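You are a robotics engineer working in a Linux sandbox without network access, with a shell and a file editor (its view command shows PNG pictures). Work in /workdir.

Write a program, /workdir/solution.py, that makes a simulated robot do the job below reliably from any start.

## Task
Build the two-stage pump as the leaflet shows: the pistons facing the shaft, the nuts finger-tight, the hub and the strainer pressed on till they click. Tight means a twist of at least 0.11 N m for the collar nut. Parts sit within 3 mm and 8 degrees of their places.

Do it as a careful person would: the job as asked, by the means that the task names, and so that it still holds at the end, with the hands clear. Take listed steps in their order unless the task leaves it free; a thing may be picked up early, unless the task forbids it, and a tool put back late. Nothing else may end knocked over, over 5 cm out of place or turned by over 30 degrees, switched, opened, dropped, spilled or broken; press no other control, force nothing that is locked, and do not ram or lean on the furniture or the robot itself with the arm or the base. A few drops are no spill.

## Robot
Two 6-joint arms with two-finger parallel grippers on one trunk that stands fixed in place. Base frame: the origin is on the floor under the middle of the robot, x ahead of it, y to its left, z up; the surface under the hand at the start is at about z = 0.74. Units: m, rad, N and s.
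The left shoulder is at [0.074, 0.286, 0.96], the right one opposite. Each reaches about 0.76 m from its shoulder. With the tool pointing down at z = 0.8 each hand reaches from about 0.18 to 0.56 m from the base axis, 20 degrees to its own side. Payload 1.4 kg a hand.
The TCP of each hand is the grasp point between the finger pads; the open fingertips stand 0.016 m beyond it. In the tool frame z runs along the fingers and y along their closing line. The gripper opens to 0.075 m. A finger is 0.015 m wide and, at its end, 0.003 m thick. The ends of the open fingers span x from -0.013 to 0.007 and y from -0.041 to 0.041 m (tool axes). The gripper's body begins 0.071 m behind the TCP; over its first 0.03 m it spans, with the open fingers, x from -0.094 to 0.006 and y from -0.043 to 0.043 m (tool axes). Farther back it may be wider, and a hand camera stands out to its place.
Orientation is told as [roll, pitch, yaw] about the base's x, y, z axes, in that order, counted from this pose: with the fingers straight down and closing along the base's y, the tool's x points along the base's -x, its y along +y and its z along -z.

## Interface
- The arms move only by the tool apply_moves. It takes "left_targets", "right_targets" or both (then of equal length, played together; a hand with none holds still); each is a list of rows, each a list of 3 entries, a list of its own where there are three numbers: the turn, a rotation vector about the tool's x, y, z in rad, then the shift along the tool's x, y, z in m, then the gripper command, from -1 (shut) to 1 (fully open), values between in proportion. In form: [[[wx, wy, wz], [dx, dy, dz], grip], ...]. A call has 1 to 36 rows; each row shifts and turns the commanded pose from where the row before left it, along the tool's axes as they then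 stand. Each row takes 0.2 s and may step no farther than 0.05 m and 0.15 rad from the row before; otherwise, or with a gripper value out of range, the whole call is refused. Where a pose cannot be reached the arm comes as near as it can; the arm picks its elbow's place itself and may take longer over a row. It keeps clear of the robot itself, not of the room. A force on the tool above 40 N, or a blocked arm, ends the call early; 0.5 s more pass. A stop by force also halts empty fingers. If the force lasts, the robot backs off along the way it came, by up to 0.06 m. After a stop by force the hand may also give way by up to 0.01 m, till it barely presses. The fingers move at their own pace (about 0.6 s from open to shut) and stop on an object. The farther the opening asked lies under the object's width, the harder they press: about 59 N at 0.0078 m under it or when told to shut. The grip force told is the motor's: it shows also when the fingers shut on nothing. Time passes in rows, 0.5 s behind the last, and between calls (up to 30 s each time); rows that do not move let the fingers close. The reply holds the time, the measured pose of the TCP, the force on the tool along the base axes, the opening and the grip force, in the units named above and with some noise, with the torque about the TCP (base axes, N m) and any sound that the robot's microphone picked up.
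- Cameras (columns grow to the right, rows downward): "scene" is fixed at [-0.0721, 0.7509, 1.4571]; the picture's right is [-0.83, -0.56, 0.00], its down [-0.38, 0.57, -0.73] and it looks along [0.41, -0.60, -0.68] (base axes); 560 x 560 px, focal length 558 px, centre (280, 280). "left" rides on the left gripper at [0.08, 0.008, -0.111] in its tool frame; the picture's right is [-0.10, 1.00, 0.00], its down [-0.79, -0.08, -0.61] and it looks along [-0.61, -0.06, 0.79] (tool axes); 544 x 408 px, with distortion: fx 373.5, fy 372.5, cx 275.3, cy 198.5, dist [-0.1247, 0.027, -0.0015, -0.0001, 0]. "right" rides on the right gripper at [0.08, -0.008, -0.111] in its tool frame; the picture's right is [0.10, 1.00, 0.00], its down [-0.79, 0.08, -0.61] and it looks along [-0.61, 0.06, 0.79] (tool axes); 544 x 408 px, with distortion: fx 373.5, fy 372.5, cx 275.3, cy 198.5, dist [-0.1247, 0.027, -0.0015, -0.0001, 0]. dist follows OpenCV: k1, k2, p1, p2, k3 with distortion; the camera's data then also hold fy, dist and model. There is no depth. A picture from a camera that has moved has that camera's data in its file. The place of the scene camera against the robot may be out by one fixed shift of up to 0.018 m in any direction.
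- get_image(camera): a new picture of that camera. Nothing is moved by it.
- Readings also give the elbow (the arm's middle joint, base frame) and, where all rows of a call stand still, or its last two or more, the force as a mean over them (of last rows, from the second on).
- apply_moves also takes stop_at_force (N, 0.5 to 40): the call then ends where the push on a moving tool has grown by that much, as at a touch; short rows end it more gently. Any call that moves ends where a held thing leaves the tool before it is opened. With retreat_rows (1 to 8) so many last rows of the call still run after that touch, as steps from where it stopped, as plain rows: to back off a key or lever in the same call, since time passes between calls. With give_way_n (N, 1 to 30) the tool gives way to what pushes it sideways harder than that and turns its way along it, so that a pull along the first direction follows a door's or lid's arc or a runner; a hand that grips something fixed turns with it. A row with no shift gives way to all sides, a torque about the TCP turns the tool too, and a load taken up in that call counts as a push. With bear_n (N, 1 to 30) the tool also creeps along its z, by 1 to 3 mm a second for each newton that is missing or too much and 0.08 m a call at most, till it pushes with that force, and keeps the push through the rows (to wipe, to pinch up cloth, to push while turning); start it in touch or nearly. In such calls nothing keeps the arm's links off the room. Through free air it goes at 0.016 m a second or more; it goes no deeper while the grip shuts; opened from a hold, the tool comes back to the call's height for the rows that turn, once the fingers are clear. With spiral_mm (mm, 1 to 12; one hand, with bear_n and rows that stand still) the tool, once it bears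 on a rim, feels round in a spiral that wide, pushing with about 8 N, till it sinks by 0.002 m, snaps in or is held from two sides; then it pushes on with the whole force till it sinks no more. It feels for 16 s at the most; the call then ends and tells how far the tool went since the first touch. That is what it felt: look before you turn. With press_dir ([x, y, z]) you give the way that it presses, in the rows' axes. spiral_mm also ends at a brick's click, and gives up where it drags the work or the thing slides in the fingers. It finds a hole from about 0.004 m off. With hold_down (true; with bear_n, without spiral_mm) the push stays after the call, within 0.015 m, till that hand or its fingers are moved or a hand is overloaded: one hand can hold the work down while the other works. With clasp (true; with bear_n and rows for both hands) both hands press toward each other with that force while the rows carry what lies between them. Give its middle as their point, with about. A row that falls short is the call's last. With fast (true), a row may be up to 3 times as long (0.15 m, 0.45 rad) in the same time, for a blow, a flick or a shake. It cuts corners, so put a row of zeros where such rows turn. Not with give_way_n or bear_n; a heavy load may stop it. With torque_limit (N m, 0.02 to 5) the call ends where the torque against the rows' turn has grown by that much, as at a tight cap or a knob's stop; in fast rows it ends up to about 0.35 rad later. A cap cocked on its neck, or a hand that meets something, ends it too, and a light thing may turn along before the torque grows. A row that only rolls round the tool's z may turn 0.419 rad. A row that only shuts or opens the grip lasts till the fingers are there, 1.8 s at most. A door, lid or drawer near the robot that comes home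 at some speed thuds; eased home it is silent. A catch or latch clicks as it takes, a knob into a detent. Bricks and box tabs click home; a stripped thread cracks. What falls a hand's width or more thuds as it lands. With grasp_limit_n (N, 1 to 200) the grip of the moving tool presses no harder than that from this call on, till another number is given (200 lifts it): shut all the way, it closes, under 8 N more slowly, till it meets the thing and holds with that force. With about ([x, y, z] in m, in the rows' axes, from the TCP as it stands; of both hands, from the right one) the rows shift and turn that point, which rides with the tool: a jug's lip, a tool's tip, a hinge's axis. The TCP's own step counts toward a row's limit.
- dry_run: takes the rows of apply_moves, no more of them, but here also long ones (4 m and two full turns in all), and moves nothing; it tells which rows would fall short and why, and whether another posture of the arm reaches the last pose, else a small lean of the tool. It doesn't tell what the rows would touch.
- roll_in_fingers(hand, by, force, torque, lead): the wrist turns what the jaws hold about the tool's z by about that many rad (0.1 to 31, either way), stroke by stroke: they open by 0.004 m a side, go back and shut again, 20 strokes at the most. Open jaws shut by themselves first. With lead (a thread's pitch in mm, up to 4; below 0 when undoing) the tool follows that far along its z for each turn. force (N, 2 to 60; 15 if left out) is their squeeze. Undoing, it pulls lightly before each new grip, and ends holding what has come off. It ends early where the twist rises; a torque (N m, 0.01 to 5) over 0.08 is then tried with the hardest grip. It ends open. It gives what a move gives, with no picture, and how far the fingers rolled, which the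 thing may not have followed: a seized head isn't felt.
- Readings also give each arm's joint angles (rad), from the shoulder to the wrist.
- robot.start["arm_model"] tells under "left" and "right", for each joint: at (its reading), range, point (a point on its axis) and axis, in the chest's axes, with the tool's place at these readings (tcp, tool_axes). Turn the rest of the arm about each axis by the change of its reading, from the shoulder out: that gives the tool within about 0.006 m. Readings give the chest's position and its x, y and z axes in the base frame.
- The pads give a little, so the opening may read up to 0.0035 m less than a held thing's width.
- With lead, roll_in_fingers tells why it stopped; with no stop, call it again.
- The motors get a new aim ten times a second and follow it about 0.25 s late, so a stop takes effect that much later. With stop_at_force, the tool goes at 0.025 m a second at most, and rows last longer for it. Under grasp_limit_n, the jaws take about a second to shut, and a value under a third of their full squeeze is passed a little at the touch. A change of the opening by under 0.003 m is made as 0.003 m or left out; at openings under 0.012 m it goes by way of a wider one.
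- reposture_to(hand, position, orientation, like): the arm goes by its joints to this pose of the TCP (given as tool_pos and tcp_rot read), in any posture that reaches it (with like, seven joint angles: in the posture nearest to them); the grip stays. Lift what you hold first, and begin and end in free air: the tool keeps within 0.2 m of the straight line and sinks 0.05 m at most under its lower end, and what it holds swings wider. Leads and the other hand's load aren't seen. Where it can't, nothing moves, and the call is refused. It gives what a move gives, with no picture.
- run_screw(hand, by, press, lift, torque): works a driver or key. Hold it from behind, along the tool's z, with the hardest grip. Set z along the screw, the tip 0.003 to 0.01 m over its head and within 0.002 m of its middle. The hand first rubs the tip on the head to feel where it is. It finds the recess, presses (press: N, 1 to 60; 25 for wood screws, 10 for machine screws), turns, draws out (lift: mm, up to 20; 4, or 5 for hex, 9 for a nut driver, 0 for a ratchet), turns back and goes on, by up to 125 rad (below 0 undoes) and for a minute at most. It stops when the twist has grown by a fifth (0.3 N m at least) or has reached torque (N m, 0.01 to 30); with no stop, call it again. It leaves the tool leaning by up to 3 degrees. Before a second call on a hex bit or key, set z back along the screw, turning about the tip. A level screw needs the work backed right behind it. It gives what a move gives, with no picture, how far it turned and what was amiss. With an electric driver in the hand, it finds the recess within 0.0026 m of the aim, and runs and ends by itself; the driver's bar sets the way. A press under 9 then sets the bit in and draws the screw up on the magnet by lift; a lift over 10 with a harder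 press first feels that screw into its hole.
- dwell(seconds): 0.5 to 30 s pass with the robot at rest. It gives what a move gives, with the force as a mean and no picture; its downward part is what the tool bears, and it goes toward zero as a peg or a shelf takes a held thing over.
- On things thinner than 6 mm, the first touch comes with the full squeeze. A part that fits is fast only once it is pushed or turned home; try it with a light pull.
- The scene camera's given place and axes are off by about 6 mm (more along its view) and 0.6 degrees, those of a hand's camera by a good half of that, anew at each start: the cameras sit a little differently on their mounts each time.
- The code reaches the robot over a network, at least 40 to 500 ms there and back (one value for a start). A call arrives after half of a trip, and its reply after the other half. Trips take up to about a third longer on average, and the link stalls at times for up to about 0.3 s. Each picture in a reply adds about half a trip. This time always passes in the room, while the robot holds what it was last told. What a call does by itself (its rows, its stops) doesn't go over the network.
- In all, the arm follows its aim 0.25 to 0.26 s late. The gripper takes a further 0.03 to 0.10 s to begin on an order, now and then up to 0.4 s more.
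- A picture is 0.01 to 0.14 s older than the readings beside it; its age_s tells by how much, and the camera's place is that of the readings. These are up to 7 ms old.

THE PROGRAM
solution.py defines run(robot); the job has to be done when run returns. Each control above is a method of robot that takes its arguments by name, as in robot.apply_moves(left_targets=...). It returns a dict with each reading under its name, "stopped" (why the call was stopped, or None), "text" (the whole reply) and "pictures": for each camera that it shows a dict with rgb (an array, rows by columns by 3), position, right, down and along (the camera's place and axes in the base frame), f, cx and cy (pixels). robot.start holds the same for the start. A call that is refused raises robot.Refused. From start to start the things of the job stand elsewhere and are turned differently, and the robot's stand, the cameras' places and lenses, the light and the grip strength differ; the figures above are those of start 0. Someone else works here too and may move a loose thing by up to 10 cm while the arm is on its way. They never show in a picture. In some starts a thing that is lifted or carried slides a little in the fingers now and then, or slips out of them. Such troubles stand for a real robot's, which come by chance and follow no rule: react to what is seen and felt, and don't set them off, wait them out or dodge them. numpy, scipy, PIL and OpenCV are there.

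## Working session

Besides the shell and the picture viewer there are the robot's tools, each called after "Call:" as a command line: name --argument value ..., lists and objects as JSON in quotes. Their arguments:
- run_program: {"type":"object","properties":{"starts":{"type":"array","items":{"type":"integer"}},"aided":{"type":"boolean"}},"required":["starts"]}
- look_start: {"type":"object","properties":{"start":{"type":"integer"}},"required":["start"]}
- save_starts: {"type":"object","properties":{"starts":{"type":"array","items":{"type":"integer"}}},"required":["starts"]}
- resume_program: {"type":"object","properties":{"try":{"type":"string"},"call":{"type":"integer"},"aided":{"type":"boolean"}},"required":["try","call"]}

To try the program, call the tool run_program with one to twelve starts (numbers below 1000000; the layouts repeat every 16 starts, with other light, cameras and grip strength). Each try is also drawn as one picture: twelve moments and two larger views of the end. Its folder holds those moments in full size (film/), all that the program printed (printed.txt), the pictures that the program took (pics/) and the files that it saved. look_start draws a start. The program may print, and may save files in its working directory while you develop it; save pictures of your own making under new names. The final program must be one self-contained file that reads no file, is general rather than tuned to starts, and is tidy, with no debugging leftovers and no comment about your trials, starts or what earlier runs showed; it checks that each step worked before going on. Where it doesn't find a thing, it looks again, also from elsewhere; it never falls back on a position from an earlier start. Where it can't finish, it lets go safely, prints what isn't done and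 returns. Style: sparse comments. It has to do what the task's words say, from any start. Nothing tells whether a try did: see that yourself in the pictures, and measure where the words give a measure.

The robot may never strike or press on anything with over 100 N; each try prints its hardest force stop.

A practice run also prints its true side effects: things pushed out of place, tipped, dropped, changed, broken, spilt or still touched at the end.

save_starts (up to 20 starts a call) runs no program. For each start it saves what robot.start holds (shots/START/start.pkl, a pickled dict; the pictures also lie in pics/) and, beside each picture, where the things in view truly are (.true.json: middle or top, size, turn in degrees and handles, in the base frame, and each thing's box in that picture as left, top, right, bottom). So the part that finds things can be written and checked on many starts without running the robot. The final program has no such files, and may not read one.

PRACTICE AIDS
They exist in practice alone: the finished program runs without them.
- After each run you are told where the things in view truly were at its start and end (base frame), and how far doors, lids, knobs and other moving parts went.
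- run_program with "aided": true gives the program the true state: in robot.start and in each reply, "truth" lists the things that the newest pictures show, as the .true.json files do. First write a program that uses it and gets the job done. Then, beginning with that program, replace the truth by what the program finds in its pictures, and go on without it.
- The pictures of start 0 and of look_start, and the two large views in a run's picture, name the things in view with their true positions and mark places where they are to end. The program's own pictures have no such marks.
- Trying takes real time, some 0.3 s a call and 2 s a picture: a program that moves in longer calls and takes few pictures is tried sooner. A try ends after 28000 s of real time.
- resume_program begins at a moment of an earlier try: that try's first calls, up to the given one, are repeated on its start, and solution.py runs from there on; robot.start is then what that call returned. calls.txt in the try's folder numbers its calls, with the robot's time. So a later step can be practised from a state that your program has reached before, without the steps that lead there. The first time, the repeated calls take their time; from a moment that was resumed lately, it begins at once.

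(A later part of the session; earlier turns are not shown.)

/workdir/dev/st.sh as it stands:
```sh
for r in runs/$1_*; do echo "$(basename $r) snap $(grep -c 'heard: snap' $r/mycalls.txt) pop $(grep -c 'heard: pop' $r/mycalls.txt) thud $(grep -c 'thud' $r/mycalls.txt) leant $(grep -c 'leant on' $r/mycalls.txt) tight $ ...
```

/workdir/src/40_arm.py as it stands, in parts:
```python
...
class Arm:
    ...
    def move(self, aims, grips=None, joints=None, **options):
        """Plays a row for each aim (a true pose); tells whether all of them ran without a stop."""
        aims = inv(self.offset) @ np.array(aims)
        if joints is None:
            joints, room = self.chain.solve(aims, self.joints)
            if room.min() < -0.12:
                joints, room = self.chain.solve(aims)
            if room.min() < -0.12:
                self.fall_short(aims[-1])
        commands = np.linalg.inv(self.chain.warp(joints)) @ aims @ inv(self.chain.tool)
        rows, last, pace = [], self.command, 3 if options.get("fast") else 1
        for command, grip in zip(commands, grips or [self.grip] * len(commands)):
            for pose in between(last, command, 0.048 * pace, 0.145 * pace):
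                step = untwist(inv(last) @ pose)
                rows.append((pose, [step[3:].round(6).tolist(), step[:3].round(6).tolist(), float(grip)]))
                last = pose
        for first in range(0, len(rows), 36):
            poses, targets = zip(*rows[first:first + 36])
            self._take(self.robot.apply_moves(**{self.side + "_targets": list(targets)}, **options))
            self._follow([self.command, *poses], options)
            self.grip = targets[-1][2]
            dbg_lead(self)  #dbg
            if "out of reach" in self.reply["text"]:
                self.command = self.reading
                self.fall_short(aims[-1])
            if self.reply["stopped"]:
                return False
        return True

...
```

Call:
run_program --starts '[127,128,129,130,131,132,133,134,135,136,137,138]'

```text
start 127: the program ran to its end; ended at 1205 s after 729 calls; force stops 0; side effects: none; picture: runs/055_start127/film.png
truly, at the start (base frame, m): drive shaft middle [0.422, -0.229, 0.753], turned -22.0 degrees; idler gear middle [0.634, 0.028, 0.761], turned -23.0 degrees; port plate middle [0.331, 0.332, 0.749], turned 59.0 degrees; eccentric bearing middle [0.387, -0.48, 0.747], turned -78.0 degrees; piston element middle [0.392, -0.324, 0.753], turned 169.0 degrees; piston element middle [0.505, -0.295, 0.753], turned 113.0 degrees; piston element middle [0.44, -0.377, 0.753], turned 146.0 degrees; bearing carrier middle [0.498, 0.297, 0.749], turned 123.0 degrees; shaft bearing middle [0.587, -0.173, 0.745], turned 146.0 degrees; bronze spacer middle [0.612, -0.298, 0.745], turned -60.0 degrees; drive spider middle [0.337, -0.156, 0.745], turned 94.0 degrees; collar nut middle [0.285, -0.086, 0.748], turned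 145.0 degrees; collar nut middle [0.303, -0.29, 0.748], turned -83.0 degrees; collar nut middle [0.548, -0.081, 0.748], turned -25.0 degrees; coupling hub middle [0.484, -0.209, 0.752], turned -34.0 degrees; suction strainer middle [0.388, 0.008, 0.776], turned 109.0 degrees
truly, at the end (base frame, m): drive shaft middle [0.45, -0.05, 0.811], turned -90.0 degrees; port plate middle [0.45, -0.05, 0.793], turned -90.0 degrees; eccentric bearing middle [0.45, -0.051, 0.809], turned -1.0 degrees; piston element middle [0.413, -0.071, 0.805], turned -151.0 degrees; piston element middle [0.45, -0.008, 0.805], turned 90.0 degrees; bearing carrier middle [0.44, -0.056, 0.828], turned 30.0 degrees; shaft bearing middle [0.45, -0.05, 0.832], turned 155.0 degrees; bronze spacer middle [0.45, -0.05, 0.842], turned -36.0 degrees; drive spider middle [0.45, -0.05, 0.868], turned 101.0 degrees; collar nut middle [0.409, -0.074, 0.834], turned 58.0 degrees; collar nut middle [0.491, -0.074, 0.834], turned -126.0 degrees; collar nut middle [0.45, -0.003, 0.834], turned -124.0 degrees; coupling hub middle [0.45, -0.05, 0.861], turned -19.0 degrees; suction strainer middle [0.362, -0.05, 0.799], turned 57.0 degrees
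The pump is built.

start 128: the program ran to its end; ended at 1419 s after 831 calls; force stops 0; side effects: none; picture: runs/055_start128/film.png
truly, at the start (base frame, m): drive shaft middle [0.294, 0.129, 0.79], turned 65.0 degrees; idler gear middle [0.321, 0.374, 0.761], turned 130.0 degrees; port plate middle [0.28, 0.492, 0.749], turned -88.0 degrees; eccentric bearing middle [0.313, -0.054, 0.747], turned 33.0 degrees; piston element middle [0.382, 0.215, 0.753], turned 21.0 degrees; piston element middle [0.342, -0.166, 0.753], turned -36.0 degrees; piston element middle [0.601, -0.124, 0.753], turned 172.0 degrees; bearing carrier middle [0.457, 0.439, 0.749], turned 111.0 degrees; shaft bearing middle [0.471, -0.149, 0.745], turned -145.0 degrees; bronze spacer middle [0.408, -0.377, 0.745], turned 14.0 degrees; drive spider middle [0.625, 0.061, 0.745], turned 163.0 degrees; collar nut middle [0.482, -0.05, 0.748], turned 54.0 degrees; collar nut middle [0.408, -0.242, 0.748], turned 174.0 degrees; collar nut middle [0.653, -0.078, 0.748], turned 11.0 degrees; coupling hub middle [0.276, 0.036, 0.752], turned 98.0 degrees; suction strainer middle [0.254, 0.24, 0.766], turned -84.0 degrees
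truly, at the end (base frame, m): port plate middle [0.45, 0.099, 0.793], turned -90.0 degrees; piston element middle [0.486, 0.079, 0.805], turned -30.0 degrees; piston element middle [0.414, 0.079, 0.805], turned -150.0 degrees; bearing carrier middle [0.439, 0.094, 0.828], turned 30.0 degrees; shaft bearing middle [0.45, 0.1, 0.832], turned -122.0 degrees; drive spider middle [0.45, 0.1, 0.868], turned 117.0 degrees; collar nut middle [0.491, 0.076, 0.834], turned -79.0 degrees; collar nut middle [0.409, 0.076, 0.834], turned 73.0 degrees; collar nut middle [0.45, 0.147, 0.834], turned -4.0 degrees; coupling hub middle [0.45, 0.1, 0.861], turned 119.0 degrees; suction strainer middle [0.362, 0.1, 0.799], turned -110.0 degrees
Trying again: the fingers meet something by the drive spider.
The pump is built.

start 129: the program ran to its end; ended at 1321 s after 696 calls; force stops 0; side effects: none; picture: runs/055_start129/film.png
truly, at the start (base frame, m): drive shaft middle [0.481, 0.058, 0.8], turned 165.0 degrees; idler gear middle [0.359, 0.12, 0.771], turned -23.0 degrees; port plate middle [0.251, 0.393, 0.749], turned 65.0 degrees; eccentric bearing middle [0.513, -0.123, 0.747], turned -61.0 degrees; piston element middle [0.211, 0.192, 0.753], turned 47.0 degrees; piston element middle [0.436, -0.154, 0.753], turned 28.0 degrees; piston element middle [0.397, -0.313, 0.753], turned -128.0 degrees; bearing carrier middle [0.48, 0.397, 0.749], turned 33.0 degrees; shaft bearing middle [0.238, -0.216, 0.745], turned -124.0 degrees; bronze spacer middle [0.341, -0.243, 0.745], turned -125.0 degrees; drive spider middle [0.532, -0.228, 0.745], turned -144.0 degrees; collar nut middle [0.466, -0.296, 0.748], turned -27.0 degrees; collar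 nut middle [0.258, 0.124, 0.748], turned -143.0 degrees; collar nut middle [0.387, -0.091, 0.748], turned 0.0 degrees; coupling hub middle [0.546, 0.01, 0.752], turned 136.0 degrees; suction strainer middle [0.559, 0.173, 0.766], turned -85.0 degrees
truly, at the end (base frame, m): port plate middle [0.4, 0.05, 0.793], turned -90.0 degrees; piston element middle [0.364, 0.029, 0.805], turned -151.0 degrees; piston element middle [0.4, 0.092, 0.805], turned 91.0 degrees; bearing carrier middle [0.39, 0.045, 0.828], turned 30.0 degrees; shaft bearing middle [0.4, 0.05, 0.832], turned -147.0 degrees; drive spider middle [0.4, 0.05, 0.868], turned -103.0 degrees; collar nut middle [0.359, 0.026, 0.834], turned 159.0 degrees; collar nut middle [0.4, 0.097, 0.834], turned 41.0 degrees; coupling hub middle [0.4, 0.05, 0.861], turned 137.0 degrees; suction strainer middle [0.312, 0.05, 0.799], turned -116.0 degrees
Trying again: the piston element has slipped out.
The pump is built.

start 130: the program ran to its end; ended at 1273 s after 785 calls; force stops 0; side effects: none; picture: runs/055_start130/film.png
truly, at the start (base frame, m): drive shaft middle [0.605, 0.165, 0.79], turned 75.0 degrees; idler gear middle [0.276, -0.01, 0.761], turned 53.0 degrees; port plate middle [0.354, 0.367, 0.749], turned -74.0 degrees; eccentric bearing middle [0.384, -0.078, 0.747], turned 81.0 degrees; piston element middle [0.28, 0.193, 0.753], turned -62.0 degrees; piston element middle [0.418, -0.39, 0.753], turned -43.0 degrees; piston element middle [0.353, -0.173, 0.753], turned -76.0 degrees; bearing carrier middle [0.567, 0.422, 0.749], turned 84.0 degrees; shaft bearing middle [0.579, -0.057, 0.745], turned -5.0 degrees; bronze spacer middle [0.492, -0.139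, 0.745], turned 177.0 degrees; drive spider middle [0.505, -0.227, 0.745], turned -55.0 degrees; collar nut middle [0.468, -0.343, 0.748], turned 170.0 degrees; collar nut middle [0.251, -0.275, 0.748], turned -115.0 degrees; collar nut middle [0.346, -0.021, 0.748], turned 88.0 degrees; coupling hub middle [0.353, -0.269, 0.752], turned -20.0 degrees; suction strainer middle [0.245, 0.302, 0.766], turned -105.0 degrees
truly, at the end (base frame, m): port plate middle [0.449, 0.05, 0.793], turned -90.0 degrees; piston element middle [0.486, 0.029, 0.805], turned -30.0 degrees; piston element middle [0.45, 0.092, 0.805], turned 90.0 degrees; piston element middle [0.413, 0.029, 0.805], turned -150.0 degrees; bearing carrier middle [0.44, 0.044, 0.828], turned 30.0 degrees; shaft bearing middle [0.45, 0.05, 0.832], turned 10.0 degrees; drive spider middle [0.45, 0.05, 0.868], turned 13.0 degrees; collar nut middle [0.409, 0.026, 0.834], turned 117.0 degrees; collar nut middle [0.45, 0.097, 0.834], turned 176.0 degrees; collar nut middle [0.491, 0.026, 0.834], turned -48.0 degrees; coupling hub middle [0.45, 0.05, 0.861], turned 13.0 degrees; suction strainer middle [0.362, 0.05, 0.799], turned 106.0 degrees; gear board middle [0.44, 0.24, 0.75], turned -90.0 degrees
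The pump is built.

start 131: the program ran to its end; ended at 1350 s after 740 calls; force stops 0; side effects: none; picture: runs/055_start131/film.png
truly, at the start (base frame, m): drive shaft middle [0.639, 0.323, 0.79], turned 78.0 degrees; port plate middle [0.373, 0.344, 0.749], turned -51.0 degrees; eccentric bearing middle [0.382, -0.162, 0.747], turned 130.0 degrees; piston element middle [0.37, -0.463, 0.753], turned -179.0 degrees; piston element middle [0.305, -0.138, 0.753], turned 104.0 degrees; piston element middle [0.2, 0.045, 0.753], turned 90.0 degrees; bearing carrier middle [0.22, 0.134, 0.749], turned 0.0 degrees; shaft bearing middle [0.374, 0.117, 0.745], turned -73.0 degrees; bronze spacer middle [0.46, -0.268, 0.745], turned -102.0 degrees; drive spider middle [0.465, -0.364, 0.745], turned 89.0 degrees; collar nut middle [0.288, -0.217, 0.748], turned -60.0 degrees; collar nut middle [0.572, -0.147, 0.748], turned 90.0 degrees; collar nut middle [0.231, -0.129, 0.748], turned -88.0 degrees; coupling hub middle [0.522, -0.062, 0.752], turned 102.0 degrees; suction strainer middle [0.636, 0.2, 0.766], turned 101.0 degrees; gear board middle [0.39, 0.19, 0.75], turned -90.0 degrees
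truly, at the end (base frame, m): port plate middle [0.4, 0.0, 0.793], turned -90.0 degrees; piston element middle [0.363, -0.021, 0.805], turned -150.0 degrees; piston element middle [0.4, 0.042, 0.805], turned 88.0 degrees; bearing carrier middle [0.4, 0.012, 0.828], turned -90.0 degrees; drive spider middle [0.401, 0.0, 0.868], turned 168.0 degrees; collar nut middle [0.4, 0.047, 0.834], turned 25.0 degrees; collar nut middle [0.359, -0.024, 0.834], turned -138.0 degrees; coupling hub middle [0.4, 0.0, 0.861], turned 108.0 degrees; suction strainer middle [0.312, 0.0, 0.799], turned 73.0 degrees; gear board middle [0.39, 0.19, 0.75], turned -90.0 degrees
Trying again: the left arm can't reach there.
Trying again: the right arm can't reach there.
Trying again: the left arm can't reach there.
Trying again: the right arm can't reach there.
Trying again: the fingers meet something by the piston element.
Trying again: the piston element isn't seen in the hand.
The pump is built.

start 132: the program ran to its end; ended at 1238 s after 790 calls; force stops 0; side effects: none; picture: runs/055_start132/film.png
truly, at the start (base frame, m): drive shaft middle [0.263, 0.17, 0.79], turned -129.0 degrees; idler gear middle [0.542, 0.162, 0.761], turned -150.0 degrees; port plate middle [0.313, 0.368, 0.749], turned -11.0 degrees; eccentric bearing middle [0.6, 0.171, 0.747], turned 160.0 degrees; piston element middle [0.276, 0.097, 0.753], turned -139.0 degrees; piston element middle [0.469, -0.377, 0.753], turned -71.0 degrees; piston element middle [0.307, -0.133, 0.753], turned 56.0 degrees; bearing carrier middle [0.642, 0.323, 0.749], turned -14.0 degrees; shaft bearing middle [0.301, -0.006, 0.745], turned 162.0 degrees; bronze spacer middle [0.407, -0.068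, 0.745], turned -94.0 degrees; drive spider middle [0.611, -0.329, 0.745], turned 125.0 degrees; collar nut middle [0.236, -0.232, 0.748], turned -69.0 degrees; collar nut middle [0.366, -0.264, 0.748], turned 158.0 degrees; collar nut middle [0.315, -0.195, 0.748], turned 119.0 degrees; coupling hub middle [0.493, -0.143, 0.752], turned -124.0 degrees; suction strainer middle [0.528, 0.004, 0.776], turned 23.0 degrees
truly, at the end (base frame, m): idler gear middle [0.45, 0.02, 0.781], turned -156.0 degrees; port plate middle [0.45, 0.05, 0.793], turned -90.0 degrees; piston element middle [0.486, 0.029, 0.805], turned -30.0 degrees; piston element middle [0.451, 0.092, 0.805], turned 90.0 degrees; piston element middle [0.413, 0.028, 0.805], turned -149.0 degrees; bearing carrier middle [0.449, 0.061, 0.828], turned -90.0 degrees; shaft bearing middle [0.45, 0.05, 0.832], turned -177.0 degrees; drive spider middle [0.45, 0.049, 0.868], turned -109.0 degrees; collar nut middle [0.45, 0.097, 0.834], turned -127.0 degrees; collar nut middle [0.409, 0.026, 0.834], turned 63.0 degrees; collar nut middle [0.491, 0.026, 0.834], turned 11.0 degrees; coupling hub middle [0.45, 0.05, 0.861], turned -109.0 degrees; suction strainer middle [0.362, 0.05, 0.799], turned -95.0 degrees; gear board middle [0.44, 0.24, 0.75], turned -90.0 degrees
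Trying again: the right arm can't reach there.
Trying again: the suction strainer has slipped out.
Trying again: the drive spider has slipped out.
The pump is built.

start 133: the program ran to its end; ended at 1125 s after 717 calls; force stops 0; side effects: none; picture: runs/055_start133/film.png
truly, at the start (base frame, m): drive shaft middle [0.211, -0.064, 0.79], turned 111.0 degrees; idler gear middle [0.327, 0.089, 0.771], turned 32.0 degrees; port plate middle [0.264, 0.407, 0.749], turned 130.0 degrees; eccentric bearing middle [0.523, -0.124, 0.747], turned 135.0 degrees; piston element middle [0.225, 0.005, 0.753], turned -84.0 degrees; piston element middle [0.287, -0.311, 0.753], turned -3.0 degrees; piston element middle [0.215, -0.349, 0.753], turned 24.0 degrees; bearing carrier middle [0.536, 0.422, 0.749], turned 102.0 degrees; shaft bearing middle [0.557, -0.3, 0.745], turned -5.0 degrees; bronze spacer middle [0.524, -0.245, 0.745], turned 22.0 degrees; drive spider middle [0.52, 0.092, 0.745], turned 134.0 degrees; collar nut middle [0.232, 0.093, 0.748], turned 111.0 degrees; collar nut middle [0.311, -0.208, 0.748], turned 109.0 degrees; collar nut middle [0.224, -0.244, 0.748], turned -165.0 degrees; coupling hub middle [0.247, -0.156, 0.752], turned 109.0 degrees; suction strainer middle [0.461, 0.274, 0.766], turned 13.0 degrees
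truly, at the end (base frame, m): port plate middle [0.401, 0.0, 0.793], turned -90.0 degrees; piston element middle [0.364, -0.021, 0.805], turned -150.0 degrees; piston element middle [0.437, -0.021, 0.805], turned -30.0 degrees; bearing carrier middle [0.391, -0.006, 0.828], turned 30.0 degrees; shaft bearing middle [0.4, 0.0, 0.832], turned 38.0 degrees; drive spider middle [0.401, 0.0, 0.868], turned 74.0 degrees; collar nut middle [0.4, 0.047, 0.834], turned -49.0 degrees; collar nut middle [0.441, -0.024, 0.834], turned -5.0 degrees; collar nut middle [0.359, -0.024, 0.834], turned 70.0 degrees; coupling hub middle [0.4, 0.0, 0.861], turned 73.0 degrees; suction strainer middle [0.312, 0.0, 0.799], turned 9.0 degrees; gear board middle [0.39, 0.19, 0.75], turned -90.0 degrees
Trying again: the left arm can't reach there.
Trying again: the right arm can't reach there.
Trying again: the collar nut isn't seen in the hand.
The pump is built.

start 134: the program ran to its end; ended at 1206 s after 788 calls; force stops 0; side effects: none; picture: runs/055_start134/film.png
truly, at the start (base frame, m): drive shaft middle [0.445, -0.104, 0.79], turned -171.0 degrees; idler gear middle [0.351, 0.124, 0.761], turned 144.0 degrees; port plate middle [0.407, 0.436, 0.749], turned -66.0 degrees; eccentric bearing middle [0.381, -0.136, 0.747], turned -120.0 degrees; piston element middle [0.522, -0.378, 0.753], turned 106.0 degrees; piston element middle [0.392, -0.341, 0.753], turned -8.0 degrees; piston element middle [0.336, 0.057, 0.753], turned 95.0 degrees; bearing carrier middle [0.63, 0.375, 0.749], turned 121.0 degrees; shaft bearing middle [0.331, -0.347, 0.745], turned 127.0 degrees; bronze spacer middle [0.399, -0.211, 0.745], turned 86.0 degrees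; drive spider middle [0.618, -0.056, 0.745], turned -152.0 degrees; collar nut middle [0.335, -0.025, 0.748], turned 128.0 degrees; collar nut middle [0.537, -0.206, 0.748], turned 30.0 degrees; collar nut middle [0.554, -0.098, 0.748], turned 122.0 degrees; coupling hub middle [0.291, -0.203, 0.752], turned -48.0 degrees; suction strainer middle [0.453, 0.171, 0.758], turned 53.0 degrees
truly, at the end (base frame, m): idler gear middle [0.5, 0.02, 0.781], turned 126.0 degrees; port plate middle [0.5, 0.05, 0.793], turned -90.0 degrees; piston element middle [0.499, 0.092, 0.805], turned 89.0 degrees; piston element middle [0.536, 0.029, 0.805], turned -31.0 degrees; piston element middle [0.463, 0.029, 0.805], turned -150.0 degrees; bearing carrier middle [0.489, 0.044, 0.828], turned 30.0 degrees; shaft bearing middle [0.5, 0.05, 0.832], turned -176.0 degrees; bronze spacer middle [0.5, 0.05, 0.842], turned 109.0 degrees; drive spider middle [0.5, 0.051, 0.868], turned -133.0 degrees; collar nut middle [0.541, 0.026, 0.834], turned 21.0 degrees; collar nut middle [0.459, 0.026, 0.834], turned -38.0 degrees; collar nut middle [0.5, 0.097, 0.834], turned 26.0 degrees; coupling hub middle [0.5, 0.05, 0.861], turned -13.0 degrees; suction strainer middle [0.412, 0.05, 0.799], turned 88.0 degrees
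The pump is built.

start 135: the program ran to its end; ended at 1361 s after 809 calls; force stops 0; side effects: none; picture: runs/055_start135/film.png
truly, at the start (base frame, m): drive shaft middle [0.558, -0.115, 0.8], turned 29.0 degrees; idler gear middle [0.472, -0.144, 0.771], turned 94.0 degrees; port plate middle [0.375, 0.275, 0.749], turned -66.0 degrees; eccentric bearing middle [0.345, -0.112, 0.747], turned 72.0 degrees; piston element middle [0.409, -0.293, 0.753], turned -64.0 degrees; piston element middle [0.303, -0.329, 0.753], turned -156.0 degrees; piston element middle [0.274, -0.219, 0.753], turned -79.0 degrees; bearing carrier middle [0.593, 0.318, 0.749], turned -19.0 degrees; shaft bearing middle [0.622, -0.303, 0.745], turned -118.0 degrees; bronze spacer middle [0.443, -0.461, 0.745], turned 115.0 degrees; drive spider middle [0.636, 0.009, 0.745], turned -177.0 degrees; collar nut middle [0.572, -0.365, 0.748], turned -31.0 degrees; collar nut middle [0.432, -0.382, 0.748], turned -39.0 degrees; collar nut middle [0.644, -0.06, 0.748], turned -132.0 degrees; coupling hub middle [0.58, -0.415, 0.752], turned 87.0 degrees; suction strainer middle [0.312, 0.006, 0.766], turned -158.0 degrees
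truly, at the end (base frame, m): idler gear middle [0.5, -0.08, 0.781], turned 36.0 degrees; port plate middle [0.5, -0.05, 0.793], turned -91.0 degrees; piston element middle [0.537, -0.071, 0.805], turned -29.0 degrees; piston element middle [0.463, -0.072, 0.805], turned -150.0 degrees; piston element middle [0.5, -0.008, 0.805], turned 91.0 degrees; bearing carrier middle [0.5, -0.039, 0.828], turned -91.0 degrees; shaft bearing middle [0.5, -0.05, 0.832], turned -63.0 degrees; drive spider middle [0.5, -0.05, 0.868], turned -170.0 degrees; collar nut middle [0.541, -0.073, 0.834], turned -110.0 degrees; collar nut middle [0.459, -0.073, 0.834], turned -122.0 degrees; collar nut middle [0.5, -0.003, 0.834], turned 141.0 degrees; coupling hub middle [0.5, -0.05, 0.861], turned 130.0 degrees; suction strainer middle [0.412, -0.05, 0.799], turned -102.0 degrees
Trying again: the piston element has slipped out.
Trying again: the piston element has slipped out.
Trying again: the shaft bearing isn't where it was.
Trying again: the bronze spacer has slipped out.
Trying again: the drive spider has slipped out.
The pump is built.

start 136: the program ran to its end; ended at 1416 s after 883 calls; force stops 0; side effects: none; picture: runs/055_start136/film.png
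truly, at the start (base frame, m): drive shaft middle [0.299, 0.342, 0.79], turned 82.0 degrees; idler gear middle [0.335, 0.005, 0.761], turned 126.0 degrees; port plate middle [0.371, 0.496, 0.749], turned 53.0 degrees; eccentric bearing middle [0.668, 0.086, 0.747], turned -82.0 degrees; piston element middle [0.319, 0.107, 0.753], turned 131.0 degrees; piston element middle [0.416, -0.014, 0.753], turned -86.0 degrees; piston element middle [0.295, -0.174, 0.753], turned 133.0 degrees; bearing carrier middle [0.668, 0.552, 0.749], turned 107.0 degrees; shaft bearing middle [0.572, -0.113, 0.745], turned 106.0 degrees; bronze spacer middle [0.572, -0.271, 0.745], turned 43.0 degrees; drive spider middle [0.594, -0.033, 0.745], turned 179.0 degrees; collar nut middle [0.445, -0.253, 0.748], turned 79.0 degrees; collar nut middle [0.528, 0.0, 0.748], turned -89.0 degrees; collar nut middle [0.599, 0.076, 0.748], turned -170.0 degrees; coupling hub middle [0.437, -0.165, 0.752], turned -76.0 degrees; suction strainer middle [0.44, 0.084, 0.776], turned 109.0 degrees
truly, at the end (base frame, m): port plate middle [0.499, 0.15, 0.793], turned -90.0 degrees; piston element middle [0.463, 0.129, 0.805], turned -150.0 degrees; piston element middle [0.536, 0.129, 0.805], turned -31.0 degrees; piston element middle [0.5, 0.192, 0.805], turned 89.0 degrees; bearing carrier middle [0.49, 0.144, 0.828], turned 30.0 degrees; shaft bearing middle [0.5, 0.15, 0.832], turned 157.0 degrees; drive spider middle [0.5, 0.151, 0.868], turned -169.0 degrees; collar nut middle [0.5, 0.197, 0.834], turned 55.0 degrees; collar nut middle [0.459, 0.127, 0.834], turned 130.0 degrees; collar nut middle [0.541, 0.127, 0.834], turned 23.0 degrees; coupling hub middle [0.5, 0.15, 0.861], turned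 -49.0 degrees; suction strainer middle [0.412, 0.15, 0.799], turned -143.0 degrees; gear board middle [0.49, 0.34, 0.75], turned -90.0 degrees
The pump is built.

start 137: the program ran to its end; ended at 1207 s after 749 calls; force stops 0; side effects: none; picture: runs/055_start137/film.png
truly, at the start (base frame, m): drive shaft middle [0.286, 0.182, 0.79], turned -11.0 degrees; idler gear middle [0.602, 0.296, 0.761], turned -147.0 degrees; port plate middle [0.402, 0.43, 0.749], turned -90.0 degrees; eccentric bearing middle [0.599, 0.102, 0.747], turned -110.0 degrees; piston element middle [0.3, -0.098, 0.753], turned -163.0 degrees; piston element middle [0.343, 0.01, 0.753], turned 89.0 degrees; piston element middle [0.44, -0.245, 0.753], turned -5.0 degrees; bearing carrier middle [0.596, 0.44, 0.749], turned -106.0 degrees; shaft bearing middle [0.414, -0.097, 0.745], turned 59.0 degrees; bronze spacer middle [0.618, -0.206, 0.745], turned 3.0 degrees; drive spider middle [0.582, 0.183, 0.745], turned 168.0 degrees; collar nut middle [0.36, -0.105, 0.748], turned -159.0 degrees; collar nut middle [0.232, 0.105, 0.748], turned 12.0 degrees; collar nut middle [0.549, 0.01, 0.748], turned -17.0 degrees; coupling hub middle [0.37, -0.249, 0.752], turned 72.0 degrees; suction strainer middle [0.325, 0.158, 0.758], turned 120.0 degrees
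truly, at the end (base frame, m): idler gear middle [0.45, 0.07, 0.781], turned -156.0 degrees; port plate middle [0.45, 0.1, 0.793], turned -89.0 degrees; eccentric bearing middle [0.452, 0.1, 0.809], turned -77.0 degrees; piston element middle [0.487, 0.079, 0.805], turned -30.0 degrees; piston element middle [0.414, 0.079, 0.805], turned -150.0 degrees; bearing carrier middle [0.45, 0.112, 0.828], turned -89.0 degrees; shaft bearing middle [0.451, 0.1, 0.832], turned 97.0 degrees; bronze spacer middle [0.45, 0.1, 0.842], turned 32.0 degrees; drive spider middle [0.451, 0.1, 0.868], turned 99.0 degrees; collar nut middle [0.491, 0.076, 0.834], turned 117.0 degrees; collar nut middle [0.409, 0.076, 0.834], turned -19.0 degrees; collar nut middle [0.45, 0.147, 0.834], turned -93.0 degrees; coupling hub middle [0.45, 0.1, 0.861], turned 99.0 degrees; suction strainer middle [0.362, 0.1, 0.799], turned 142.0 degrees; gear board middle [0.44, 0.29, 0.75], turned -90.0 degrees
Trying again: the suction strainer has slipped out.
The pump is built.

start 138: the program ran to its end; ended at 1244 s after 766 calls; force stops 0; side effects: none; picture: runs/055_start138/film.png
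truly, at the start (base frame, m): drive shaft middle [0.631, 0.097, 0.79], turned -40.0 degrees; idler gear middle [0.477, 0.145, 0.771], turned -172.0 degrees; port plate middle [0.364, 0.5, 0.749], turned -141.0 degrees; eccentric bearing middle [0.481, -0.111, 0.747], turned 178.0 degrees; piston element middle [0.431, -0.191, 0.753], turned 67.0 degrees; piston element middle [0.324, -0.004, 0.753], turned -73.0 degrees; piston element middle [0.315, -0.263, 0.753], turned 85.0 degrees; bearing carrier middle [0.342, 0.123, 0.749], turned -177.0 degrees; shaft bearing middle [0.308, -0.165, 0.745], turned -176.0 degrees; bronze spacer middle [0.538, -0.344, 0.745], turned 44.0 degrees; drive spider middle [0.571, -0.243, 0.745], turned 46.0 degrees; collar nut middle [0.645, -0.157, 0.748], turned 23.0 degrees; collar nut middle [0.637, -0.003, 0.748], turned -157.0 degrees; collar nut middle [0.525, -0.185, 0.748], turned 151.0 degrees; coupling hub middle [0.607, -0.076, 0.752], turned -52.0 degrees; suction strainer middle [0.501, 0.442, 0.766], turned -132.0 degrees
truly, at the end (base frame, m): port plate middle [0.5, 0.049, 0.793], turned -90.0 degrees; piston element middle [0.501, 0.092, 0.805], turned 89.0 degrees; piston element middle [0.537, 0.028, 0.805], turned -31.0 degrees; piston element middle [0.464, 0.029, 0.805], turned -150.0 degrees; bearing carrier middle [0.5, 0.061, 0.828], turned -90.0 degrees; shaft bearing middle [0.501, 0.05, 0.832], turned -146.0 degrees; bronze spacer middle [0.5, 0.05, 0.842], turned 108.0 degrees; drive spider middle [0.501, 0.05, 0.868], turned 115.0 degrees; collar nut middle [0.459, 0.026, 0.834], turned -2.0 degrees; collar nut middle [0.5, 0.097, 0.834], turned 117.0 degrees; collar nut middle [0.541, 0.026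, 0.834], turned 71.0 degrees; coupling hub middle [0.5, 0.05, 0.861], turned -5.0 degrees; suction strainer middle [0.412, 0.05, 0.799], turned 176.0 degrees; gear board middle [0.49, 0.24, 0.75], turned -90.0 degrees
The pump is built.
```

```bash
cd /workdir; bash dev/st.sh 055 | cut -c1-110; cat src/30_chain.py; grep -h "would meet" runs/0{42,43,47,50,51,54,55}_*/mycalls.txt | wc -l; grep -v " pump " runs/055_start131/log.txt | grep -B3 -A1 "TROUBLE" | cut -c1-170
```

```text
055_start127 snap 2 pop 0 thud 0 leant 0 tight 3 spirals 1 mesh 0 trouble 0 search 0 missing 0 survey 67 real 
055_start128 snap 2 pop 0 thud 0 leant 0 tight 3 spirals 0 mesh 0 trouble 1 search 0 missing 1 survey 89 real 
055_start129 snap 2 pop 0 thud 0 leant 0 tight 3 spirals 1 mesh 0 trouble 1 search 2 missing 0 survey 65 real 
055_start130 snap 2 pop 0 thud 0 leant 0 tight 3 spirals 4 mesh 0 trouble 0 search 1 missing 1 survey 80 real 
055_start131 snap 2 pop 0 thud 0 leant 0 tight 3 spirals 1 mesh 0 trouble 6 search 0 missing 0 survey 72 real 
055_start132 snap 2 pop 0 thud 0 leant 0 tight 3 spirals 0 mesh 0 trouble 3 search 2 missing 0 survey 71 real 
055_start133 snap 2 pop 0 thud 0 leant 0 tight 3 spirals 0 mesh 0 trouble 3 search 1 missing 0 survey 69 real 
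055_start134 snap 2 pop 0 thud 0 leant 0 tight 3 spirals 2 mesh 0 trouble 0 search 1 missing 0 survey 66 real 
055_start135 snap 2 pop 0 thud 0 leant 0 tight 3 spirals 0 mesh 0 trouble 5 search 5 missing 0 survey 67 real 
055_start136 snap 2 pop 0 thud 0 leant 0 tight 3 spirals 0 mesh 0 trouble 0 search 0 missing 0 survey 67 real 
055_start137 snap 2 pop 0 thud 0 leant 0 tight 3 spirals 1 mesh 0 trouble 1 search 1 missing 1 survey 76 real 
055_start138 snap 2 pop 0 thud 0 leant 0 tight 3 spirals 1 mesh 0 trouble 0 search 1 missing 0 survey 64 real 
# ---------------------------------------------------------------- kinematics

DOWN = np.diag([-1.0, 1.0, -1.0])
JOINTS = [0, 1, 3, 4, 5, 6]
WRIST = np.array([-43, 0, -166]) * MM
HAND_CORNERS = np.array([(x, y * side, z) for x, y, z in ((88, 0, -124), (0, 42, 0), (0, 53, -53), (-83, 54, -67))
                         for side in (1, -1)]) * MM


def read_pose(reply, side):
    return frame(reply[side + "_tool_pos"], Rotation.from_euler("xyz", reply[side + "_tcp_rot"]).as_matrix() @ DOWN)


def gaps(goals, poses):
    """Shifts and turns, in the outer axes, that take each pose to its goal."""
    turns = goals[:, :3, :3] @ poses[:, :3, :3].transpose(0, 2, 1)
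    return np.c_[goals[:, :3, 3] - poses[:, :3, 3], Rotation.from_matrix(turns).as_rotvec()]


def trunk_gaps(readings):
    """How far the hand's corners stay beside and above the trunk's plate, and off the shoulders."""
    x, y, z = np.moveaxis(HAND_CORNERS @ readings[:, :3, :3].transpose(0, 2, 1) + readings[:, None, :3, 3], -1, 0)
    return np.maximum(x - 0.172, np.abs(y) - 0.451), z - 0.877, np.hypot(x - 0.06, np.abs(y) - 0.3) - 0.068


class Chain:
    """An arm's joints, and how the true tool lies off its readings (joint offsets, sag, base and tool)."""
    PRIOR = np.r_[[0.05] * 6, [0.04] * 4, [0.015, 0.015, 0.008], [0.02] * 3, [0.003] * 3, [0.015] * 3]

    def __init__(self, start, side):
        model = start["arm_model"][side]
        chest = frame(start["chest position"], Rotation.from_matrix(np.array(start["chest axes"]).T).as_matrix())
        self.at, self.range = np.array(model["at"])[JOINTS], np.array(model["range"])[JOINTS]
        self.points = carry(chest, np.array(model["point"])[JOINTS])
        self.axes = unit(np.array(model["axis"])[JOINTS]) @ chest[:3, :3].T
        self.home = chest @ frame(model["tcp"], Rotation.from_matrix(np.array(model["tool_axes"]).T).as_matrix())
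        self.screws = np.zeros((6, 4, 4))
        for screw, axis, point in zip(self.screws, self.axes, self.points):
            screw[:3, :3], screw[:3, 3] = np.cross(axis, -np.eye(3)), np.cross(point, axis)
        self.shoulder = np.r_[self.points[0, :2], self.points[1, 2]]
        self.range[2, 0] = 0.45
        self.sightings = []
        self.adopt(np.zeros(len(self.PRIOR)))

    def adopt(self, errors):
        self.errors = errors
        self.base = frame(self.shoulder) @ twist(errors[10:16]) @ frame(-self.shoulder)
        self.tool = twist(errors[16:])

    def nominal(self, joints):
        """Tool poses, Jacobians and the joints' places for rows of joint angles."""
        pose, axes, points = np.broadcast_to(np.eye(4), (len(joints), 4, 4)), [], []
        for k, screw in enumerate(self.screws):
            axes.append(pose[:, :3, :3] @ self.axes[k])
            points.append(pose[:, :3, :3] @ self.points[k] + pose[:, :3, 3])
            angle = (joints[:, k] - self.at[k])[:, None, None]
            pose = pose @ (np.eye(4) + np.sin(angle) * screw + (1 - np.cos(angle)) * (screw @ screw))
        pose, axes, points = pose @ self.home, np.stack(axes, 1), np.stack(points, 1)
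        jacobian = np.concatenate([np.cross(axes, pose[:, None, :3, 3] - points), axes], 2).transpose(0, 2, 1)
        return pose, jacobian, points

    def wrists(self, poses, joints):
        """For each tool pose, the frame of the link that the last joint turns against."""
        back = np.tile(frame(WRIST), (len(poses), 1, 1))
        back[:, :3, :3] = Rotation.from_rotvec(-Z * joints[:, 5:] * (self.axes[5] @ self.home[:3, 2])).as_matrix()
        return poses @ back

    def _bend(self, jacobian):
        return self.errors[:6] + np.pad(self.errors[6:10] * jacobian[:, 2, 1:5], ((0, 0), (1, 1)))

    def warp(self, joints):
        """The frames that turn tool readings at these joint angles into true poses."""
        pose, jacobian, _ = self.nominal(joints)
        return self.base @ self.nominal(joints + self._bend(jacobian))[0] @ np.linalg.inv(pose)

    def true(self, reading, joints):
        return self.warp(joints[None])[0] @ reading @ self.tool

    def reading(self, pose, joints):
        return inv(self.warp(joints[None])[0]) @ pose @ inv(self.tool)

    def solve(self, poses, near=None):
        """Joint angles for true tool poses, and how far (rad) each stays from the limits; below 0 if out of reach."""
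        goals = inv(self.base) @ np.array(poses).reshape(-1, 4, 4) @ inv(self.tool)
        if near is None:
            away = goals[:, :2, 3] - 0.08 * goals[:, :2, 2] + 0.043 * -goals[:, :2, 0] - self.shoulder[:2]
            heading = np.arctan2(away[:, 1], away[:, 0])
            spin = wrap(np.arctan2(-goals[:, 0, 1], goals[:, 1, 1]) - heading)
            joints = np.tile([0, 0.7, 1.3, 0.9, 1.57, 0], (len(goals), 1))
            joints[:, 0], joints[:, 5] = heading * self.axes[0, 2], spin * np.sign(self.axes[5, 2])
        else:
            joints = np.broadcast_to(near, (len(goals), 6)) + self.errors[:6]
        for _ in range(14):
            pose, jacobian, _ = self.nominal(joints)
            gap, across = gaps(goals, pose), jacobian.transpose(0, 2, 1)
            if np.abs(gap).max(initial=0) < 1e-5:
                break
            step = np.linalg.solve(across @ jacobian + 2e-5 * np.eye(6), across @ gap[..., None])[..., 0]
            joints = joints + step / np.maximum(1, np.abs(step).max(1, keepdims=True) / 0.45)
        joints = joints - self._bend(jacobian)
        room = np.minimum(joints - self.range[:, 0], self.range[:, 1] - joints).min(1) - 0.1
        beside, above, off = trunk_gaps(self.nominal(joints)[0])
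        room = np.minimum(room, 8 * np.minimum(np.maximum(beside, above), off).min(1) + 0.04)
        return joints, np.where(np.abs(gap).max(1) < 3e-4, room, -1.0)

    def learn(self, joints, reading, pose, info):
        """Adds a true tool pose seen in a picture and fits the errors anew."""
        cover = np.linalg.inv(info + np.diag([50.0] * 3 + [10.0] * 3) ** 2) + np.diag([4e-4] * 3 + [2e-3] * 3) ** 2
        self.sightings.append((joints, reading, pose, np.linalg.cholesky(np.linalg.inv(cover)).T))
        self._refit()

    def rebase(self, move):
        self.sightings = [(joints, reading, move @ pose, scale) for joints, reading, pose, scale in self.sightings]
        self.errors[10:16] = untwist(frame(-self.shoulder) @ move @ self.base @ frame(self.shoulder))
        self._refit()

    def _refit(self):
        joints, readings, poses, scales = (np.array(column) for column in zip(*self.sightings))

        def misses(errors):
            self.adopt(errors)
            return np.einsum("ijk,ik->ij", scales, gaps(poses, self.warp(joints) @ readings @ self.tool))

        errors = self.errors
        for _ in range(3):
            miss = misses(errors)
            weight = np.repeat(1 / (1 + (miss ** 2).sum(1) / 25), 6)
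            slope = np.array([(miss - misses(errors + 1e-5 * axis)).ravel() * 1e5 for axis in np.eye(len(errors))])
            normal = (slope * weight) @ slope.T + np.diag(self.PRIOR ** -2)
            errors = errors + np.linalg.solve(normal, (slope * weight) @ miss.ravel() - errors / self.PRIOR ** 2)
        self.adopt(errors)
21
  72 ('bearing carrier', 5.0) ('coupling hub', 5.0) ('gear board', 5.0) ('shaft bearing', 5.0) ('eccentric bearing', 5.0) ('port plate', 4.7) ('piston element', 4.6) ('pi
  72 STATE survey real 246 s sim 194 rss 199 max 199
  72 idler gear left 2.98 True tool [24.2 -0.0] [0.195 -0.061 0.761] 12
  75 TROUBLE the left arm can't reach there 
  75 idler gear right 3 True tool [24.2 -0.0] [0.195 -0.061 0.761] 12
  79 TROUBLE the right arm can't reach there 
  79 idler gear left 4.18 True tool [24.2 -0.0] [0.195 -0.061 0.761] 12
  83 TROUBLE the left arm can't reach there 
  83 idler gear right 4.2 True tool [24.2 -0.0] [0.195 -0.061 0.761] 12
  87 TROUBLE the right arm can't reach there 
  87 idler gear right 4.5 False tool [-23.3 0.0] [0.195 -0.061 0.761] 12
--
 299 piston element left 5.98 False tool [-24.9 7.0] [0.205 0.046 0.753] 39.1
 302   seen bearing carrier collar nut piston element [2.6 1.8 -0.0 -0.0 0.0 1.9]
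 304   part 0.409 0.374 229 [0.3 0.6 0.6 -0.0 0.0 -4.3]
 308 TROUBLE the fingers meet something by the piston element 
 309 piston element right 5.49 False tool [-13.9 0.0] [0.208 0.048 0.753] 39.1
--
 314   hidden
 319   closed 38.3 39.1 0 [-0.5 0.3 -0.8 -2.8 -3.7 -2.2] [1.0 1.6 0.7]
 321   held 0 0 [0.000 0.000 0.000 0.000 0.000 0.000] slid 0 wide 0 [0.000 0.000 0.000 0.000 0.000 0.000]
 321 TROUBLE the piston element isn't seen in the hand 
 323   held 0.584 158 [-0.1 0.1 1.1 0.1 7.2 -3.8] slid 0.593 wide 0.59 [-0.3 0.1 1.6 -0.2 10.4 -4.6]
```

```bash
cd /workdir; grep -H "would meet" runs/0{42,43,47,50,51,54,55}_*/mycalls.txt | sed -E 's/runs\///; s/\/mycalls.txt:/ /; s/apply_moves//; s/cpu.*sim [0-9.]+ \|//; s/\] \[.*op/] op/; s/\|.*would meet the robot.s body;//' | cut -c1-150; sed -n 150,156p runs/055_start131/mycalls.txt | cut -c1-100; ls runs/055_start131/pics | head -0
```

```text
042_start53 146  left rows 6 {'stop_at_force': 7}  [0.2043, -0.0834, 0.8351] op 0.024  short by 0.006 m and 0.0 rad)"]
042_start53 158  right rows 6 {'stop_at_force': 7}  [0.2053, -0.0472, 0.8338] op 0.0243  short by 0.007 m and 0.0 rad)"]
043_start69 103  left rows 6 {'stop_at_force': 7}  [0.2033, -0.0849, 0.836] op 0.0241  short by 0.007 m and 0.0 rad)"]
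043_start69 113  right rows 6 {'stop_at_force': 7}  [0.2083, -0.0485, 0.8311] op 0.0244  short by 0.006 m and 0.0 rad)"]
043_start69 249  right rows 5 {}  [0.2216, 0.012, 0.7969] op 0.033  short by 0.004 m and 0.0 rad)"]
050_start101 142  left rows 6 {'stop_at_force': 7}  [0.2017, -0.0853, 0.8394] op 0.0239  short by 0.005 m and 0.0 rad)"]
050_start99 112  left rows 4 {}  [0.1932, -0.0631, 0.833] op 0.0211  short by 0.007 m and 0.0 rad)"]
050_start99 116  right rows 15 {}  [0.1952, -0.0757, 0.8413] op 0.0507  short by 0.007 m and 0.0 rad)"]
050_start99 117  right rows 11 {}  [0.1941, -0.0752, 0.843] op 0.0507  short by 0.011 m and 0.0 rad)"]
051_start111 160  left rows 15 {}  [0.3417, -0.167, 0.7811] op 0.0239  short by 0.001 m and 0.07 rad)"]
054_start115 72  left rows 21 {}  [0.1923, -0.0677, 0.8387] op 0.051  short by 0.007 m and 0.0 rad)"]
054_start115 78  right rows 4 {}  [0.1987, -0.0752, 0.8291] op 0.0205  short by 0.008 m and 0.0 rad)"]
054_start115 82  left rows 21 {}  [0.1883, -0.0652, 0.8487] op 0.051  short by 0.012 m and 0.0 rad)"]
054_start117 111  left rows 6 {'stop_at_force': 7}  [0.2058, -0.0854, 0.8337] op 0.024  short by 0.005 m and 0.0 rad)"]
054_start117 121  right rows 6 {'stop_at_force': 7}  [0.2079, -0.0466, 0.8302] op 0.0244  short by 0.007 m and 0.0 rad)"]
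055_start131 75  left rows 21 {}  [0.1943, -0.0639, 0.8349] op 0.0506  short by 0.003 m and 0.0 rad)"]
055_start131 79  right rows 15 {}  [0.1958, -0.0748, 0.8401] op 0.0506  short by 0.008 m and 0.0 rad)"]
055_start131 83  left rows 19 {}  [0.1926, -0.0658, 0.8375] op 0.0506  short by 0.008 m and 0.0 rad)"]
055_start131 87  right rows 15 {}  [0.197, -0.0759, 0.8358] op 0.0506  short by 0.008 m and 0.0 rad)"]
055_start133 101  left rows 6 {'stop_at_force': 7}  [0.2043, -0.0865, 0.836] op 0.024  short by 0.006 m and 0.0 rad)"]
055_start133 111  right rows 6 {'stop_at_force': 7}  [0.2078, -0.0491, 0.83] op 0.024  short by 0.005 m and 0.0 rad)"]
      lead [2.4 -0.6 1.7 -3.1 -9.2 -4.1]
94 apply_moves right rows 3 {'stop_at_force': 7} cpu 0.00 wall 0.90 sim 1.6 | [0.1927, -0.0701, 0.79
      lead [2.4 -0.2 -0.7 -4.3 -6.9 -7.5]
95 apply_moves right rows 1 {'stop_at_force': 7} cpu 0.00 wall 0.46 sim 0.9 | [0.193, -0.0691, 0.787
      lead [2.2 -0.7 -0.5 -0.7 -3.1 -5.1]
96 apply_moves right rows 1 {} cpu 0.00 wall 0.76 sim 1.1 | [0.1929, -0.0688, 0.7878] [-0.9, -0.1, 1
      lead [2.3 -1.0 -0.7 0.5 -10.0 -3.0]
```

```bash
cd /workdir; ls; cat mk; wc -l solution.py src/*; diff -r src /tmp/src_055 && echo same
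```

```text
dev
mk
pics
runs
shots
solution.py
src
start0
tmp
#!/bin/bash
# ./mk [dbg DRIVER] [-r RUN:TAG]   or   ./mk final
cd /workdir; python - "$@" <<'P'
import glob,sys,re,symtable,builtins,pickle
a=sys.argv[1:]; res=None
if '-r' in a:
    i=a.index('-r'); run,tag=a[i+1].split(':'); del a[i:i+2]
    d=glob.glob('/workdir/runs/%s*'%(run if '_' in run else '%03d_'%int(run)))[0]; res=f'{d}/state_{tag}.pkl'
    print(d.split('/')[-1],[l for l in open(d+'/log.txt') if 'STATE %s '%tag in l])
stop=99
if '-s' in a:
    i=a.index('-s'); stop=int(a[i+1]); del a[i:i+2]
final=a==['final']
parts=[open(f).read().strip('\n') for f in sorted(glob.glob('src/*.py'))+([] if final else ['dev/%s.py'%x for x in a])]
s='\n\n\n'.join(parts)+'\n'
s=''.join(l for l in s.splitlines(True) if not l.rstrip().endswith('#dbg')) if final else s+'RESUME=%r\nSTOP=%r\n'%(res,stop)
t=symtable.symtable(s,'s','exec'); g={x.get_name() for x in t.get_symbols() if x.is_assigned() or x.is_imported()}|set(dir(builtins))|({'CALLS'} if not final else set())
def walk(t):
    for x in t.get_symbols():
        if x.is_global() and x.get_name() not in g and not x.is_declared_global() and x.get_name()!='JOB': print('UNDEFINED',t.get_name(),x.get_name())
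    for c in t.get_children(): walk(c)
walk(t); open('solution.py','w').write(s); print(s.count('\n'),'lines')
P
  3071 solution.py
   114 src/00_base.py
   211 src/10_shape.py
   190 src/20_view.py
   118 src/25_parts.py
   131 src/30_chain.py
   311 src/40_arm.py
   328 src/50_scene.py
   273 src/55_detect.py
   303 src/60_plan.py
   270 src/70_survey.py
   414 src/75_handle.py
   122 src/77_nuts.py
   170 src/80_job.py
  6026 total
same
```

```bash
cd /workdir; ./mk final; cp solution.py /tmp/final_056.py; grep -n "open(\|pickle\|truth\|#dbg\|RESUME" solution.py | head; grep -c "#" solution.py; sed -n 1,60p solution.py
```

```text
2927 lines
943:    def open(self, width, **options):
947:        self.open(0, **({} if force == self.squeeze else {"grasp_limit_n": force}))
2066:            arm.open(width)
2069:        arm.open(0)
2404:        arm.open(grasp.opening)
2433:        arm.open(arm.passing)
2722:            arm.open(self.grasp.opening)
2756:        self.arm.open(self.grasp.opening)
14
"""Assembles the two-stage pump of the leaflet with two arms and their hand cameras."""
import contextlib
import copy
import functools
import itertools
import math
import re

import cv2
import numpy as np
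from scipy.ndimage import binary_erosion, maximum_filter1d
from scipy.spatial import ConvexHull
from scipy.spatial.transform import Rotation

MM = 1e-3
DEG = math.pi / 180
X, Y, Z = np.eye(3)
TABLE = 0.74
LEVEL = 6 * DEG


class Trouble(Exception):
    """Something went wrong in a step that may be tried again."""


class Failure(Exception):
    """The job can't go on."""


def batches(count, size=100):
    return [slice(first, first + size) for first in range(0, count, size)]


# ---------------------------------------------------------------- rigid frames

def rot(vector):
    return cv2.Rodrigues(np.array(vector, float))[0]


def rotvec(matrix):
    return Rotation.from_matrix(matrix[:3, :3]).as_rotvec()


def frame(position=(0, 0, 0), rotation=None):
    result = np.eye(4)
    result[:3, 3] = position
    if rotation is not None:
        result[:3, :3] = rotation
    return result


def flat(x=0.0, y=0.0, z=0.0, yaw=0.0):
    return frame((x, y, z), rot(Z * yaw))


def twist(vector):
    return frame(vector[:3], rot(vector[3:]))


def untwist(pose):
```

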